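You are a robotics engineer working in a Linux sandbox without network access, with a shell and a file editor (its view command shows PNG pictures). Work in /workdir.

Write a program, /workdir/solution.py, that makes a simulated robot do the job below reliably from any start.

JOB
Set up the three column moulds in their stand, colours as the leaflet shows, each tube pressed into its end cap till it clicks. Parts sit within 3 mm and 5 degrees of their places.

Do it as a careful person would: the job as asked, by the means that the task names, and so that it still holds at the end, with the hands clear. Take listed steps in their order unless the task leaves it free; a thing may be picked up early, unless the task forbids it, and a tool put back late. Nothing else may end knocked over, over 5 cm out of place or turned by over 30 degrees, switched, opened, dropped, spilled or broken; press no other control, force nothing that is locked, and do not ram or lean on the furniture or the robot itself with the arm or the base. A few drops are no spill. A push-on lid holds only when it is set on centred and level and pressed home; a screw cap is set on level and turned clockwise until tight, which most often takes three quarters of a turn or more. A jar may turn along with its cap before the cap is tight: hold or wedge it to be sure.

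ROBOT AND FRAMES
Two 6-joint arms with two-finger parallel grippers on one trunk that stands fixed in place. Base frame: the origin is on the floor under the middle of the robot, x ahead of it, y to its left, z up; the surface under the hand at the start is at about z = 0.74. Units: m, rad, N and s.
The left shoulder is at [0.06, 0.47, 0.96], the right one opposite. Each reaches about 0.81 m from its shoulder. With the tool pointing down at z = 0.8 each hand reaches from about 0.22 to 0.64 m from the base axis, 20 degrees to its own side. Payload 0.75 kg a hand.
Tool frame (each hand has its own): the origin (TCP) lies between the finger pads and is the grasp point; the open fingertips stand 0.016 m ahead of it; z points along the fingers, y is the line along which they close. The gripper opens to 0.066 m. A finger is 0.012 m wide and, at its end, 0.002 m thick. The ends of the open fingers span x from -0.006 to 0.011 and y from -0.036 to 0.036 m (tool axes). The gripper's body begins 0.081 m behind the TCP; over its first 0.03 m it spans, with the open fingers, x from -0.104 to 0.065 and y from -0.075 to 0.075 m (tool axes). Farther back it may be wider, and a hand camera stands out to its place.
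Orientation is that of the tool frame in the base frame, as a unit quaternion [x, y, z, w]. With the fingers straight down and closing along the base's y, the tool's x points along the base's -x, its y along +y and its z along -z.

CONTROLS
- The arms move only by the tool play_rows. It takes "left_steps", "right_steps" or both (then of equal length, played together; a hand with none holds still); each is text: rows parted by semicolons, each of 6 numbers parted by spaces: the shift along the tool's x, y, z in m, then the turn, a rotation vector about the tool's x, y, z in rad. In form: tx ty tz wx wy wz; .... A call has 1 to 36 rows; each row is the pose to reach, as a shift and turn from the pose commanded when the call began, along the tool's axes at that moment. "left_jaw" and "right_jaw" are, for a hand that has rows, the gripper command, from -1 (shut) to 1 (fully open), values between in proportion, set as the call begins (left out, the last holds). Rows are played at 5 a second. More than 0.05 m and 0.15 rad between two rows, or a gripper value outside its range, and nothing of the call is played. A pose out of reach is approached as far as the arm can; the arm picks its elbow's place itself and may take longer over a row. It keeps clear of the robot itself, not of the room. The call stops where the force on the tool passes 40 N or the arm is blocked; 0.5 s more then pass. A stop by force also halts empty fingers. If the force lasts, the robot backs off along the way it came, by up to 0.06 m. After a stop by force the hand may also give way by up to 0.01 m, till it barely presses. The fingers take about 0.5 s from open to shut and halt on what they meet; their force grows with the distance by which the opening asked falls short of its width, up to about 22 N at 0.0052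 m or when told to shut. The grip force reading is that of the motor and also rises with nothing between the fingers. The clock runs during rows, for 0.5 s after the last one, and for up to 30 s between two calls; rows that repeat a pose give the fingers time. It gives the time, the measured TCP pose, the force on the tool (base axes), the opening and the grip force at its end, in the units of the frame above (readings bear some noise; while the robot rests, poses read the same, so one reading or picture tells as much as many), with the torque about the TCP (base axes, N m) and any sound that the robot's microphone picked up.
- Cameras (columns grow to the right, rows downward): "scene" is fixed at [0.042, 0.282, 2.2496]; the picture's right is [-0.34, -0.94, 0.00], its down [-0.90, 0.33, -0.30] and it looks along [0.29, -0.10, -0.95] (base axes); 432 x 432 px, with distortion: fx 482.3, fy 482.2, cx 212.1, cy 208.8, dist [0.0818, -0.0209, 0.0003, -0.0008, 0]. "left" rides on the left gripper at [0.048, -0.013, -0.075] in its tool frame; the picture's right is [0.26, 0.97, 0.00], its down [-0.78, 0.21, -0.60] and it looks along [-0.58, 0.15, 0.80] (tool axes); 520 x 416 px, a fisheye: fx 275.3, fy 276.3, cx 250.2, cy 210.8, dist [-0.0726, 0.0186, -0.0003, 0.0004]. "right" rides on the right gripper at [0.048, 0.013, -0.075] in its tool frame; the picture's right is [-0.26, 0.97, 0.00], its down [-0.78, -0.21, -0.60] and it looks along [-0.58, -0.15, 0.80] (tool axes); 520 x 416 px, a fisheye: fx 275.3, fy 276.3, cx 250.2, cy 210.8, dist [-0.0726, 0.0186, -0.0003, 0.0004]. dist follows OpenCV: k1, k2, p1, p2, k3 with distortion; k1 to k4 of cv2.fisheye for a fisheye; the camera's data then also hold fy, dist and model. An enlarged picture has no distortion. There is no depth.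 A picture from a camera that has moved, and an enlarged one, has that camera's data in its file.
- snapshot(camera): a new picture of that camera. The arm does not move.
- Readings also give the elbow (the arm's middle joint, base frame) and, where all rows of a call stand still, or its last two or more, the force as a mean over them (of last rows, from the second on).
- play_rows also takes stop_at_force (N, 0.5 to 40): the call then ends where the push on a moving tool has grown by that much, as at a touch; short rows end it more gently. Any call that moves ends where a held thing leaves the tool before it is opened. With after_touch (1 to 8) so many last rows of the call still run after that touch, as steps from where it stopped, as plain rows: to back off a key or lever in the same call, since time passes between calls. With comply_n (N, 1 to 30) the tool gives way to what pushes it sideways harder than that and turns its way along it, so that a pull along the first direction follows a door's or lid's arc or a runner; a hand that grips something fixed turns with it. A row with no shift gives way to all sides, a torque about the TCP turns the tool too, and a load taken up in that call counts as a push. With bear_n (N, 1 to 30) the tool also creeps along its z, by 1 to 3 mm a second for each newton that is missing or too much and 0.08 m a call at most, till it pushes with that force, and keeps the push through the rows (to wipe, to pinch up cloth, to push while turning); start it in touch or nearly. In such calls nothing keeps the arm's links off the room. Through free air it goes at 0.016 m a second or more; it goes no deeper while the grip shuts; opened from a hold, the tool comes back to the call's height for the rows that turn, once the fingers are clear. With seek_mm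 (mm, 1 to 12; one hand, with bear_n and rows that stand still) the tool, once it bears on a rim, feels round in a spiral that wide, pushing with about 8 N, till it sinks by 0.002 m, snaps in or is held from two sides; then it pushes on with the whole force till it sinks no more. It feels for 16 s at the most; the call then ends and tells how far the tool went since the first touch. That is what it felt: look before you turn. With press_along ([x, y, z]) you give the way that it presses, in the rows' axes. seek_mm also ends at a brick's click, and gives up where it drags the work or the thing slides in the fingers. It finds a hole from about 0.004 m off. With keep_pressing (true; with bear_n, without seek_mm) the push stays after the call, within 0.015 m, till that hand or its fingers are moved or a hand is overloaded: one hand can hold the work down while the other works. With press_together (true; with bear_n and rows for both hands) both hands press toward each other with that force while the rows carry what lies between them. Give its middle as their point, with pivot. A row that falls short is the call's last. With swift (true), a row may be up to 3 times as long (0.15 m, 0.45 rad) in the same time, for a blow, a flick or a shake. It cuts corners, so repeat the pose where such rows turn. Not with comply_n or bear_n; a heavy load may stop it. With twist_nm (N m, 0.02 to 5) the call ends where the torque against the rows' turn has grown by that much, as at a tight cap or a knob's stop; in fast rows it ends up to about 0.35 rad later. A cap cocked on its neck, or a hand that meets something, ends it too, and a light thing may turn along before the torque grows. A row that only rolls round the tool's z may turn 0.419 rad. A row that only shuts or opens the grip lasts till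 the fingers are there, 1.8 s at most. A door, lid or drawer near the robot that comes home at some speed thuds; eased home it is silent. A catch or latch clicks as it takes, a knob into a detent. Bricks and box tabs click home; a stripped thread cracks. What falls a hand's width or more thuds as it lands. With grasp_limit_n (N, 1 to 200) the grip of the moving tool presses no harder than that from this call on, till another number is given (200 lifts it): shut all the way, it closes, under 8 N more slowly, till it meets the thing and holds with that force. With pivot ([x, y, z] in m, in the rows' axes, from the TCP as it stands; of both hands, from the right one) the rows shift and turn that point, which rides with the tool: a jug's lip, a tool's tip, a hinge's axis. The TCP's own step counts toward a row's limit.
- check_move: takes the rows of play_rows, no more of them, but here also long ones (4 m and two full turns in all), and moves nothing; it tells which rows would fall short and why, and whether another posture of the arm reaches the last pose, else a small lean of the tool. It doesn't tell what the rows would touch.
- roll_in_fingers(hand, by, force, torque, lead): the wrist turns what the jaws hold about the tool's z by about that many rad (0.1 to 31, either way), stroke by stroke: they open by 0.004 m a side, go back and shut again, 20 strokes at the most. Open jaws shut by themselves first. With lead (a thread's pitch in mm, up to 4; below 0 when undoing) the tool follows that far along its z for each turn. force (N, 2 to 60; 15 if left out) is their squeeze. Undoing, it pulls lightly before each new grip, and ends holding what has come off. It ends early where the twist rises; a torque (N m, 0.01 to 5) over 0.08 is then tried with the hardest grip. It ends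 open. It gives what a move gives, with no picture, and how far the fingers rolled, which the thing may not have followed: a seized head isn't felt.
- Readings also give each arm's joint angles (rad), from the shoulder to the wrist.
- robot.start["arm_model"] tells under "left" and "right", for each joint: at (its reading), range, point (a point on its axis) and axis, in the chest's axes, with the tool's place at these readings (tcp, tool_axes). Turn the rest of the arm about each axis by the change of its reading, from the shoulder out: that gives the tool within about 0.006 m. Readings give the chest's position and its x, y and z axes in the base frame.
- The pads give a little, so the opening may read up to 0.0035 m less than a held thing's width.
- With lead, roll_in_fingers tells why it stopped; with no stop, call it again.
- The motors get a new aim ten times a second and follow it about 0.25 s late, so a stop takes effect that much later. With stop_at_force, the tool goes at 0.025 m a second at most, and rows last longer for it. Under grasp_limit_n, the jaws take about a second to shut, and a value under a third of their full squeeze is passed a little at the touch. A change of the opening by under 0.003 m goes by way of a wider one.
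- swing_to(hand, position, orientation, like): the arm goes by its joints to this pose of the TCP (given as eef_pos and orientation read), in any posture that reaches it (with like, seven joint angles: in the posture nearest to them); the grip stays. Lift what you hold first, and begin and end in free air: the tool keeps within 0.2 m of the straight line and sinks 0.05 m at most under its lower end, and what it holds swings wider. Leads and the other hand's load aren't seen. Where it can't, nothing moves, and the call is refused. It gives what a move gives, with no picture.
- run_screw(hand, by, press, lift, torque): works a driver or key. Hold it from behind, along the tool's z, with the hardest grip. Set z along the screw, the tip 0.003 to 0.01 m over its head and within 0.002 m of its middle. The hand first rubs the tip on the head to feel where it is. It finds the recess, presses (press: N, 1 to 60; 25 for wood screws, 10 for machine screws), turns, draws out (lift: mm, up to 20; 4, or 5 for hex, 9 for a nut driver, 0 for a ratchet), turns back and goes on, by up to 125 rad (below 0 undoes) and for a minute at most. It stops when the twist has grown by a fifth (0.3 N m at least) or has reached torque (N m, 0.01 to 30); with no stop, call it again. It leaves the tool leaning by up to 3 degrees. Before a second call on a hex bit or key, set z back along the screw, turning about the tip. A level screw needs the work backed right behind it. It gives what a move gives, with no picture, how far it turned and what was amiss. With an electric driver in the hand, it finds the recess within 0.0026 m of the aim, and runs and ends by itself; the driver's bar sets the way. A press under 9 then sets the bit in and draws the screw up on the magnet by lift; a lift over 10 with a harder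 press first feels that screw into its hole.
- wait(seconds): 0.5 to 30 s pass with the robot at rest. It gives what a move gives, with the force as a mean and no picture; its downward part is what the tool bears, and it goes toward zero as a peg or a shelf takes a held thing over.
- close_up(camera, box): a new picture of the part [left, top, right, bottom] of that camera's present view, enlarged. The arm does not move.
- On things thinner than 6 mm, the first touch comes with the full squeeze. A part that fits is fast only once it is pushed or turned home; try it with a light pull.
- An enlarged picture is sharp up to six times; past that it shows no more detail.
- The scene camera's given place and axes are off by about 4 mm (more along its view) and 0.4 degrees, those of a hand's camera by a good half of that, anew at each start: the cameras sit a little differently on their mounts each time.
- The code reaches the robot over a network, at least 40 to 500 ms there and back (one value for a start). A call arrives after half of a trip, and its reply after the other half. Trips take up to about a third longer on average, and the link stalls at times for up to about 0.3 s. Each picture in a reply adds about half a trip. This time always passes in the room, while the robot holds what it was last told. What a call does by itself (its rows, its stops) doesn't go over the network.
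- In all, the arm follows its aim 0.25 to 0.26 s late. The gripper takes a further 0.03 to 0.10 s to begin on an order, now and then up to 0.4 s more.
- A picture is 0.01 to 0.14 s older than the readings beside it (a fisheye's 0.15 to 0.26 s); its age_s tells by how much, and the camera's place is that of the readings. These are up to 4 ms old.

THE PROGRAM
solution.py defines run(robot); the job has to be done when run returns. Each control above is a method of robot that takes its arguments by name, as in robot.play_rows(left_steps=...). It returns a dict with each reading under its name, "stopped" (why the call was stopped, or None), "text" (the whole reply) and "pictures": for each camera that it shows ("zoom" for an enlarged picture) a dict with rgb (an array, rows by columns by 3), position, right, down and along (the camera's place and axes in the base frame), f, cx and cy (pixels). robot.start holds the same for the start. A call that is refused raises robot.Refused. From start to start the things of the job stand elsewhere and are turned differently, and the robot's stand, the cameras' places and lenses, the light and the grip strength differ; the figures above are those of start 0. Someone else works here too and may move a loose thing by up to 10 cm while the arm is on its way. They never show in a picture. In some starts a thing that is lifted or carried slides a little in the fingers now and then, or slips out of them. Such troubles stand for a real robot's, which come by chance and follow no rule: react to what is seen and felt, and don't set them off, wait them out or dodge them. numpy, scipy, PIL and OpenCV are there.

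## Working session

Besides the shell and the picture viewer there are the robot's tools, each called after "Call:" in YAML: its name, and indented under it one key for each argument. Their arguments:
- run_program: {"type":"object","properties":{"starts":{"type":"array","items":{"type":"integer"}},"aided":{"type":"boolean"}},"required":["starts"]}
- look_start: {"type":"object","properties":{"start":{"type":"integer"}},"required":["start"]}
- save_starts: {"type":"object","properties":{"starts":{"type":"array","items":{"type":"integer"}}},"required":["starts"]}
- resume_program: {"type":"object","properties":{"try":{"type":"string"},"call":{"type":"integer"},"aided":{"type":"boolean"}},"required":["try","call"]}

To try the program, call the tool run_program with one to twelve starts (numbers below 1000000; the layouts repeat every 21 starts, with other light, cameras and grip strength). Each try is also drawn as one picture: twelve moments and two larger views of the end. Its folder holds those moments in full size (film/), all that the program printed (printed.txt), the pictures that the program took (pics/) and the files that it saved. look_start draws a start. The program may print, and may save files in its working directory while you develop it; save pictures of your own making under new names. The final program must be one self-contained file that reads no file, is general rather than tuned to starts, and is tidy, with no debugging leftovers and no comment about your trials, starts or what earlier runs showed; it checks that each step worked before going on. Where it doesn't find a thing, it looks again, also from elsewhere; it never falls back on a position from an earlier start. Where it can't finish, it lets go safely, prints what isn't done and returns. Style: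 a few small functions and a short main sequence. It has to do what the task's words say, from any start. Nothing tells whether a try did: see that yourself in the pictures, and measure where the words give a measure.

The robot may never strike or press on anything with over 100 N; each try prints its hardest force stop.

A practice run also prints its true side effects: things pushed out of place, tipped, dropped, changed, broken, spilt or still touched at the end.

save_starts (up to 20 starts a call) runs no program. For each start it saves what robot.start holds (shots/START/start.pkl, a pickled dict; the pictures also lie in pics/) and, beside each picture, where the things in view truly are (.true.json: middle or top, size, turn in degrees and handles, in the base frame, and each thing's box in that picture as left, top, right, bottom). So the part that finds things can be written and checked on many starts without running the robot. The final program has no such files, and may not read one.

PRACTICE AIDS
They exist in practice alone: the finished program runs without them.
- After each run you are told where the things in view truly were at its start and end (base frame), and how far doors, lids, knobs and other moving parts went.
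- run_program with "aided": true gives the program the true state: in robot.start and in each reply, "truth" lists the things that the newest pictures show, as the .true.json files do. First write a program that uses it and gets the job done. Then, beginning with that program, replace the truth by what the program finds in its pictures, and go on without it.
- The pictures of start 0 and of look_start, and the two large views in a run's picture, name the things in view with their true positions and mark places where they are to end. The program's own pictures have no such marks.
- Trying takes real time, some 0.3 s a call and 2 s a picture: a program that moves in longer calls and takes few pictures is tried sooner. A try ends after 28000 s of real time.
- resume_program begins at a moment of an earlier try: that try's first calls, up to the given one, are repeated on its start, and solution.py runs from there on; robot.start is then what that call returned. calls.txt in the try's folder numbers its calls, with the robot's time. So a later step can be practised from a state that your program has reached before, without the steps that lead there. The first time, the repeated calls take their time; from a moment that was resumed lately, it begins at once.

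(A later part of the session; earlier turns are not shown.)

View /tmp/m1.png

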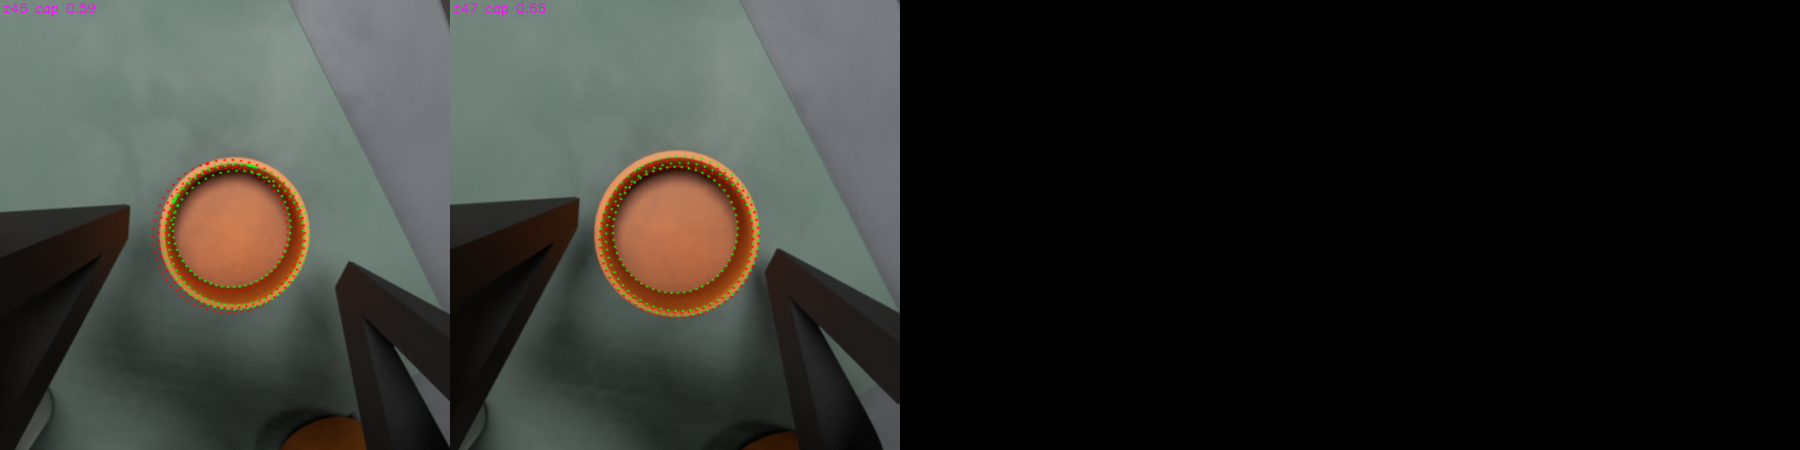

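```bash
cd /workdir && wc -l src/*.py && cat src/a_geom.py src/b_vision.py
```

```text
  213 src/a_geom.py
  173 src/b_vision.py
  196 src/c_arm.py
  181 src/d_bench.py
  216 src/e_plan.py
  257 src/f_job.py
  109 src/z_dev.py
 1345 total
"""Sets up the three column moulds: end caps, yoke, tubes, rods and rod guides, in the leaflet's order.

Things are found by fitting the edges of their shapes to enlarged pictures. One hand carries a part while the
other hand's camera watches it into its place. Shapes are given in mm, everything else in m and rad.
"""
from collections import namedtuple
from contextlib import suppress
from dataclasses import dataclass, replace
from itertools import product

import cv2
import numpy as np
from numpy.linalg import inv, norm
from scipy.spatial import cKDTree
from scipy.spatial.transform import Rotation

MM = 0.001
X, Y, Z = np.eye(3)
TABLE_Z, BOARD_Z = 0.740, 0.749

# A solid is a round (size: radius) or square (size: half sides) slab with round holes (y, radius) down to floor.
Solid = namedtuple("Solid", "z0 z1 size holes floor y rims", defaults=((), -1, 0, None))
Wire = namedtuple("Wire", "start end")
PITCH = 72
SHAPES = {
    "stand": [Solid(0, 18, (55, 155), [(k * PITCH, 29.05) for k in (-1, 0, 1)], 10.5),
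              *(Solid(*size, y=y) for y in (-135, 135) for size in ((18, 68, 9), (68, 86, 5), (88, 89, 3.5)))],
    "yoke": [Solid(0, 12, (34, 106), [(k * PITCH, 25.8) for k in (-1, 0, 1)]),
             *(Solid(0, 12, (16, 24.5), [(k * 135, 5.6)], y=k * 130.5) for k in (-1, 1))],
    "cap": [Solid(0, 24, 28.4, [(0, 26.4)], 2.7)],
    "tube": [Solid(0, 110, 25, [(0, 21.9)], 70, rims=[0, 110]), Solid(98, 110, 27.5, [(0, 25)], rims=[110])],
    "rod": [Solid(0, 4, 21, [(0, 18.55)]), Solid(4, 146, 4), Solid(149, 150, 2.2)],
    "guide": [Solid(8, 21, 27.5, [(0, 18.05)], rims=[21]), Solid(0, 8, 21.3, [(0, 18.05)], rims=[0]), Solid(6, 21, 8.2, [(0, 5)])],
    "leaflet": [Solid(-4, 0, (148.5, 210))],
    "board": [Solid(-9, 0, (150, 425))],
    "battens": [Solid(0, 16, (46, 4), y=y) for y in (-36, 36)],
    "trunk": [Solid(600, 832, (128, 620)), *(Solid(832, 1000, 85, y=y) for y in (-470, 470))],
    "finger": [Solid(z, z + 19, (8 + 0.37 * (5 - z), 3 + 0.2 * (5 - z)), y=2.5 + 0.2 * (5 - z)) for z in (-2, -21, -40, -59)],
    "palm": [Solid(-100, -70, (24, 77)), Solid(-140, -95, (112, 26)), Solid(-240, -95, (42, 36))],
    "fingers": [Wire((a[0], k * a[1], a[2]), (b[0], k * b[1], b[2])) for k in (-1, 1) for a, b in (
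        ((-22.2, 38.7, -45), (-0.8, 33, 15.8)), ((-0.8, 33, 15.8), (9, 33.3, 16.6)), ((9, 33.3, 16.6), (16.7, 50.4, -22)))],
}
HEIGHT = {"stand": 18, "yoke": 12, "cap": 24, "tube": 110, "rod": 150, "guide": 21, "leaflet": 0, "fingers": 0}
ROUND = ("cap", "tube", "rod", "guide")


class Setback(Exception):
    """A step did not work out."""


class Slip(Setback):
    """A part has left the fingers."""


@dataclass(eq=False)
class Thing:
    kind: str
    colour: str
    pose: np.ndarray = None
    slot: int = None
    riders: tuple = ()  # things that move with it, with poses in its frame

    def __str__(self):
        return f"{self.colour} {self.kind}"

    def at(self, pose):
        return replace(self, pose=pose)

    @property
    def middle(self):
        return apply(self.pose, Z * HEIGHT[self.kind] * MM / 2)


# ---------------------------------------------------------------- geometry

def unit(v):
    return v / np.maximum(norm(v, axis=-1, keepdims=True), 1e-12)


def shift(v):
    v = np.asarray(v, float)
    pose = np.tile(np.eye(4), v.shape[:-1] + (1, 1))
    pose[..., :3, 3] = v
    return pose


def turn(axis, angle=1.0):
    v = np.multiply.outer(angle, axis)
    pose = shift(0 * v)
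    pose[..., :3, :3] = Rotation.from_rotvec(v.reshape(-1, 3)).as_matrix().reshape(v.shape + (3,))
    return pose


def apply(pose, points):
    return points @ np.swapaxes(pose[..., :3, :3], -1, -2) + (pose[..., None, :3, 3] if pose.ndim > 2 else pose[:3, 3])


def motion(step, pivot):
    """The transform that shifts by step[:3] and turns by step[3:] about the pivot."""
    return shift(pivot + step[:3]) @ turn(step[3:]) @ shift(-pivot)


def difference(a, b):
    """The shift and turn that take pose b to pose a."""
    turned = Rotation.from_matrix(a[..., :3, :3] @ np.swapaxes(b[..., :3, :3], -1, -2))
    return np.concatenate([a[..., :3, 3] - b[..., :3, 3], turned.as_rotvec()], -1)


def offset(a, b, spin=0):
    """Like difference, for things that look the same after half a turn about their axis or, without spin, any turn."""
    if not spin:
        return np.r_[a[:3, 3] - b[:3, 3], np.cross(b[:3, 2], a[:3, 2])]
    return min(difference(a, b), difference(a @ turn(Z, np.pi), b), key=norm)


def tilt(pose):
    return np.arccos(np.clip(pose[2, 2], -1, 1))


def line_points(a, b, step):
    a, b = np.array(a, float), np.array(b, float)
    n = int(norm(b - a) / step)
    return np.linspace(a, b, n + 2)[1:-1], np.tile(unit(b - a), (n, 1))


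def ring_points(centre, radius):
    t = np.linspace(0, 2 * np.pi, int(max(8, 2.2 * radius)), endpoint=False)[:, None]
    return centre + radius * (np.cos(t) * X + np.sin(t) * Y), np.cos(t) * Y - np.sin(t) * X


def solid_edges(s, eye):
    """Yields points and tangents along the edges and outlines of a solid, as seen from the eye."""
    if isinstance(s, Wire):
        yield line_points(s.start, s.end, 1.5)
        return
    foot, top = np.array([[0, s.y, s.z0], [0, s.y, s.z1]], float)
    for (y, radius), z in product(s.holes, s.rims or (s.z1, max(s.z0, s.floor))):
        yield ring_points((0, y, z), radius)
    if not np.isscalar(s.size):
        corners = top + np.array([[1, 1, 0], [1, -1, 0], [-1, -1, 0], [-1, 1, 0]]) * (*s.size, 0)
        yield from (line_points(corners[k - 1], corners[k], 5) for k in range(4))
        return
    side = unit(np.cross(Z, eye - top))
    near = min(1, s.size / norm((eye - top)[:2]))
    yield ring_points(foot, s.size)
    yield ring_points(top, s.size)
    for k in (-1, 1):
        out = s.size * (near * np.cross(side, Z) + k * np.sqrt(1 - near ** 2) * side)
        yield line_points(foot + out, top + out, 3)


def hidden(thing, points, eye, skin=0.25):
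    """Which of the points the thing hides from the eye."""
    p = apply(inv(thing.pose), points) / MM
    ray = apply(inv(thing.pose), eye) / MM - p + 1e-9
    out = np.zeros(len(p), bool)
    for s in (s for s in SHAPES[thing.kind] if isinstance(s, Solid)):
        w, l = np.broadcast_to(s.size, 2) - skin
        t = (np.array([[[-w, s.y - l, s.z0 + skin]], [[w, s.y + l, s.z1 - skin]]]) - p) / ray
        enter, leave = t.min(0).max(1).clip(0), t.max(0).min(1).clip(None, 1)
        if np.isscalar(s.size):
            q, flat = p[:, :2] - (0, s.y), (ray[:, :2] ** 2).sum(1)
            mid = -(q * ray[:, :2]).sum(1) / flat
            half = np.sqrt((mid ** 2 - ((q * q).sum(1) - w * w) / flat).clip(0))
            enter, leave = np.maximum(enter, mid - half), np.minimum(leave, mid + half)
        hit, ends = leave > enter, p + np.stack([enter, leave])[..., None] * ray
        for y, radius in s.holes:
            hit &= ~((np.hypot(ends[..., 0], ends[..., 1] - y) < radius + skin) & (ends[..., 2] > s.floor - skin)).all(0)
        out |= hit
    return out


def visible(things, points, eye):
    """Which of the points none of the things hides from the eye."""
    seen = np.ones(len(points), bool)
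    for thing in things:
        seen[seen] = ~hidden(thing, points[seen], eye)
    return seen


def distance(things, points):
    """How far each point is from the nearest of the things; holes count as filled, pins as stouter than they are."""
    out = np.full(points.shape[:-1], 1000.0)
    for thing in things:
        x, y, z = np.moveaxis(apply(inv(thing.pose), points) / MM, -1, 0)
        for s in SHAPES[thing.kind]:
            beside = np.hypot(x, y - s.y) - max(s.size, 10) if np.isscalar(s.size) else np.maximum(abs(x) - s.size[0], abs(y - s.y) - s.size[1])
            over = np.maximum(s.z0 - z, z - s.z1)
            out = np.minimum(out, np.maximum(np.maximum(beside, over), 0.707 * (beside + over)))
    return out * MM


def block(xs, ys, zs, step=14):
    """Points on the faces of a box."""
    axes = [np.linspace(a, b, int(np.ceil((b - a) / step)) + 1) for a, b in (xs, ys, zs)]
    return np.array([p for p in product(*axes) if any(v in limits for v, limits in zip(p, (xs, ys, zs)))])


def surface(thing):
    """Points spread over the thing."""
    points = []
    for s in SHAPES[thing.kind]:
        if np.isscalar(s.size):
            points += [ring_points((0, s.y, z), s.size)[0][::4] for z in np.linspace(s.z0, s.z1, (s.z1 - s.z0) // 15 + 2)]
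        else:
            points.append(block((-s.size[0], s.size[0]), (s.y - s.size[1], s.y + s.size[1]), (s.z0, s.z1), 24))
    return apply(thing.pose, np.vstack(points) * MM)


def extent(kind):
    """The radius of the ball that a thing fills."""
    thing = Thing(kind, "", np.eye(4))
    return norm(surface(thing) - thing.middle, axis=1).max()


# ---------------------------------------------------------------- pictures

# Hue in degrees (from, to), least saturation, and the saturation up to which a glaring pixel counts anyway.
COLOURS = {"orange": (5, 35, 0.35, 0), "yellow": (40, 72, 0.35, 0.35), "teal": (165, 205, 0.3, 0),
           "purple": (245, 310, 0.17, 0), "wooden": (22, 62, 0.25, 0.25), "white": (0, 0, 1, 0.25)}
Fit = namedtuple("Fit", "pose share count doubt", defaults=[0, None])


class View:
    """A picture with the pose of its camera."""

    def __init__(self, picture, pose=None):
        self.lens, self.rgb, self.pose = picture, picture["rgb"], pose
        self.tones = 16 * np.sqrt(self.rgb.astype(np.float32))
        self.size = np.array(self.rgb.shape[1::-1])
        if pose is None:
            axes = np.c_[picture["right"], picture["down"], picture["along"]]
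            self.pose = shift(picture["position"]) @ turn(Rotation.from_matrix(axes).as_rotvec())

    @property
    def eye(self):
        return self.pose[:3, 3]

    def project(self, points):
        lens, p = self.lens, (points - self.eye) @ self.pose[:3, :3]
        r = np.arctan2(norm(p[..., :2], axis=-1), p[..., 2])
        if lens.get("model") != "fisheye":
            r = np.tan(r.clip(0, 1.5))
        k = lens.get("dist", (0, 0))
        r = r * (1 + k[0] * r ** 2 + k[1] * r ** 4)
        return unit(p[..., :2]) * r[..., None] * (lens["f"], lens.get("fy", lens["f"])) + (lens["cx"], lens["cy"])

    def slopes(self, points):
        """How the points' pixels change with their places."""
        return np.stack([(self.project(points + 1e-5 * e) - self.project(points)) / 1e-5 for e in (X, Y, Z)], -1)

    def on_level(self, pixels, z):
        """Where the pixels of an enlarged picture meet the level z."""
        flat = (np.asarray(pixels, float) - (self.lens["cx"], self.lens["cy"])) / self.lens["f"]
        rays = flat @ self.pose[:3, :2].T + self.pose[:3, 2]
        return self.eye + rays * (z - self.eye[2]) / rays[..., 2:]

    def mask(self, colour):
        rgb = self.rgb.astype(np.float32) + 1
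        dull = rgb[rgb.min(2) > 0.72 * rgb.max(2)]
        cast = np.median(dull / dull.mean(1, keepdims=True), axis=0) ** 0.7 if len(dull) else 1
        hue, sat, value = cv2.split(cv2.cvtColor(rgb / cast, cv2.COLOR_RGB2HSV))
        low, high, vivid, pale = COLOURS[colour]
        glaring = self.rgb.max(2) > 1.25 * cv2.medianBlur(self.rgb.max(2), 255)
        return np.uint8((hue > low) & (hue < high) & (sat > vivid) & (value > 25) | glaring & (sat < pale))

    def outline(self, thing, screens=()):
        """The thing's visible edge points, their pixels and the edges' normals in the picture."""
        pieces, points, ahead = [thing, *(rider.at(thing.pose @ rider.pose) for rider in thing.riders)], [], []
        for piece in pieces:
            eye = apply(inv(piece.pose), self.eye) / MM
            p, d = map(np.vstack, zip(*(edge for s in SHAPES[piece.kind] for edge in solid_edges(s, eye))))
            points.append(apply(piece.pose, p * MM))
            ahead.append(apply(piece.pose, (p + 0.1 * d) * MM))
        points, ahead = np.vstack(points), np.vstack(ahead)
        pixels = self.project(points)
        keep = ((pixels > 4) & (pixels < self.size - 5)).all(1)
        keep[keep] = visible((*pieces, *screens), points[keep], self.eye)
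        return points[keep], pixels[keep], unit(self.project(ahead[keep]) - pixels[keep])[:, ::-1] * (-1, 1)

    def edges(self, pixels, normals, reach):
        """How far along each normal the likeliest edge lies, and its weight (0 where there is none)."""
        steps = np.arange(-np.ceil(reach) - 2, np.ceil(reach) + 2.1, 0.5)
        grid, along = pixels[:, None] + steps[:, None] * normals[:, None], normals[:, None, ::-1] * (1, -1)
        a, b, c = (cv2.remap(self.tones, np.float32(grid + k * along), None, cv2.INTER_CUBIC, borderMode=cv2.BORDER_REPLICATE)
                   for k in (-1.5, 0, 1.5))
        profile, steps = (a + b + c) / 3, steps[3:-3]
        slope = norm(profile[:, 4:] - profile[:, :-4], axis=2)
        left, mid, right = slope[:, :-2], slope[:, 1:-1], slope[:, 2:]
        peak = (mid >= left) & (mid > right) & (mid > 7) & (norm(a - c, axis=2)[:, 3:-3] < 0.68 * mid)
        weight = peak * mid / (mid + 20)
        gap = peak * (steps + 0.25 * (left - right) / np.minimum(left + right - 2 * mid, -1e-6))
        best = np.arange(len(pixels)), (weight * np.exp(-0.5 * (steps / (0.6 * reach)) ** 2)).argmax(1)
        return gap[best], weight[best]


def refine(view, thing, slack, screens, expected, reaches=(8, 8, 5, 5, 3, 3, 2, 1.5)):
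    """Moves the thing till its edges meet the picture's; it may stray by about slack from the expected pose."""
    pose, prior = thing.pose, np.diag(1 / np.square(slack))
    for reach in reaches:
        points, pixels, normals = view.outline(thing.at(pose), screens)
        if len(points) < 12:
            return Fit(thing.pose, 0)
        gap, weight = view.edges(pixels, normals, reach)
        good = (weight > 0) & (abs(gap) < 0.9)
        weight = weight / (1 + (gap / (0.35 * reach)) ** 2)
        pull = np.einsum("ni,nij->nj", normals, view.slopes(points))
        jacobian = np.c_[pull, np.cross(points - pose[:3, 3], pull)]
        spin = np.r_[0, 0, 0, pose[:3, 2]] * 1000 * (thing.kind in ROUND)
        doubt = inv(prior + np.outer(spin, spin) + jacobian.T * weight @ jacobian)
        pose = motion(doubt @ (prior @ difference(expected, pose) + jacobian.T * weight @ gap), pose[:3, 3]) @ pose
    return Fit(pose, good.mean(), good.sum() - 0.5 * (~good).sum(), doubt)


def match(view, thing, poses, spread, screens=(), mask=None, grain=0.0012):
    """Slides the thing's outline at each pose over the picture, by up to spread; gives (score, pose), best first."""
    if not poses:
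        return []
    zoom = view.lens["f"] / ((thing.at(poses[0]).middle - view.eye) @ view.pose[:3, 2])
    scale = min(1, 1 / (abs(zoom) * grain))
    small = cv2.GaussianBlur(cv2.resize(view.tones, None, fx=scale, fy=scale, interpolation=cv2.INTER_AREA), (0, 0), 0.6)
    gx, gy = cv2.Sobel(small, -1, 1, 0) / 4, cv2.Sobel(small, -1, 0, 1) / 4
    field = np.dstack([(gx * gx - gy * gy).sum(2), (2 * gx * gy).sum(2)]) / ((gx * gx + gy * gy).sum(2, keepdims=True) + 400)
    if mask is not None:
        field *= cv2.dilate(cv2.resize(mask, field.shape[1::-1]), np.ones((3, 3)))[..., None]
    r = int(spread * abs(zoom) * scale) + 1
    field, found = np.pad(field, ((r, r + 2), (r, r + 2), (0, 0))), []
    for pose in poses:
        points, pixels, n = view.outline(thing.at(pose), screens)
        if len(points) < 12:
            found.append((0, pose))
            continue
        cells = ((pixels + 0.5) * scale).astype(int)
        (u, v), (w, h) = cells.min(0), np.ptp(cells, axis=0) + 1
        template = np.zeros((h, w, 2), np.float32)
        np.add.at(template, (cells[:, 1] - v, cells[:, 0] - u), np.c_[n[:, 0] ** 2 - n[:, 1] ** 2, 2 * n[:, 0] * n[:, 1]])
        _, score, _, at = cv2.minMaxLoc(cv2.matchTemplate(field[v:v + h + 2 * r, u:u + w + 2 * r], template, cv2.TM_CCORR))
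        gap = np.linalg.pinv(view.slopes(points.mean(0))) @ (np.array(at) - r) / scale
        found.append((score / (len(points) + 20), shift(gap) @ pose))
    return sorted(found, key=lambda f: -f[0])


def locate(view, thing, slack, spread, screens=(), variants=(np.zeros(6),), tries=3):
    """The best fit of the thing within spread of its pose; variants are other shifts and turns to start from."""
    starts = match(view, thing, [motion(v, thing.middle) @ thing.pose for v in variants], spread, screens)[:tries]
    fits = [refine(view, thing.at(pose), slack, screens, thing.pose) for pose in (thing.pose, *(p for _, p in starts))]
    best = max(fits, key=lambda fit: fit.count)
    DEV.fit(view, thing, best, screens)  #DEV
    return best


def triangulate(views, thing, slack, spread, screens, variants):
    """The pose of the thing that agrees best with the views, the clearest one leading; None if none shows it."""
    lead = max((locate(view, thing, slack, spread, screens, variants, 2) for view in views), key=lambda fit: fit.share * fit.count, default=None)
    if not lead or lead.share < 0.5:
        return None
    weights, steps = [np.diag(loose(0.01, 0.1) ** -2)], []
    for view in views:
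        fit, depth = locate(view, thing.at(lead.pose), slack / 2, 0.003, screens), np.r_[0.004 * (thing.middle - view.eye), 0, 0, 0]
        DEV.say("  view", view.lens.get("number"), thing, fit, offset(fit.pose, thing.pose))  #DEV
        if fit.share > 0.5:
            weights.append((2 * fit.share - 0.8) ** 3 * inv(2 * fit.doubt + np.outer(depth, depth) + np.diag(loose(0.0003, 0.002) ** 2)))
            steps.append(weights[-1] @ difference(fit.pose, lead.pose))
    return motion(np.linalg.solve(sum(weights), sum(steps, np.zeros(6))), lead.pose[:3, 3]) @ lead.pose


def loose(metres, radians, height=None):
    return np.array([metres, metres, height or metres, radians, radians, radians])


def depths_and_rolls(view, thing, depth, roll):
    sight = thing.middle - view.eye
    return [np.r_[sight * d, unit(sight) * a] for d in np.arange(-depth, depth + 0.001, 0.03) for a in np.arange(-roll, roll + 0.001, 0.02)]


def leans(*angles):
    return [np.zeros(6)] + [np.r_[0, 0, 0, a * np.cos(t), a * np.sin(t), 0] for a in angles for t in np.arange(8) * np.pi / 4]


def close_up(robot, camera, pose, centre, radius):
    """An enlarged view of the ball round the centre, from the camera at that pose."""
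    whole = View(robot.start["pictures"][camera], pose)
    half = max(whole.size[0] / 12, whole.lens["f"] * min(0.58, np.arctan2(radius, norm(centre - whole.eye))))
    middle = whole.project(centre).clip(30, whole.size - 30)
    box = np.r_[(middle - half).clip(0), np.minimum(middle + half, whole.size)].astype(int)
    return View(robot.close_up(camera=camera, box=box.tolist())["pictures"]["zoom"], pose)
```

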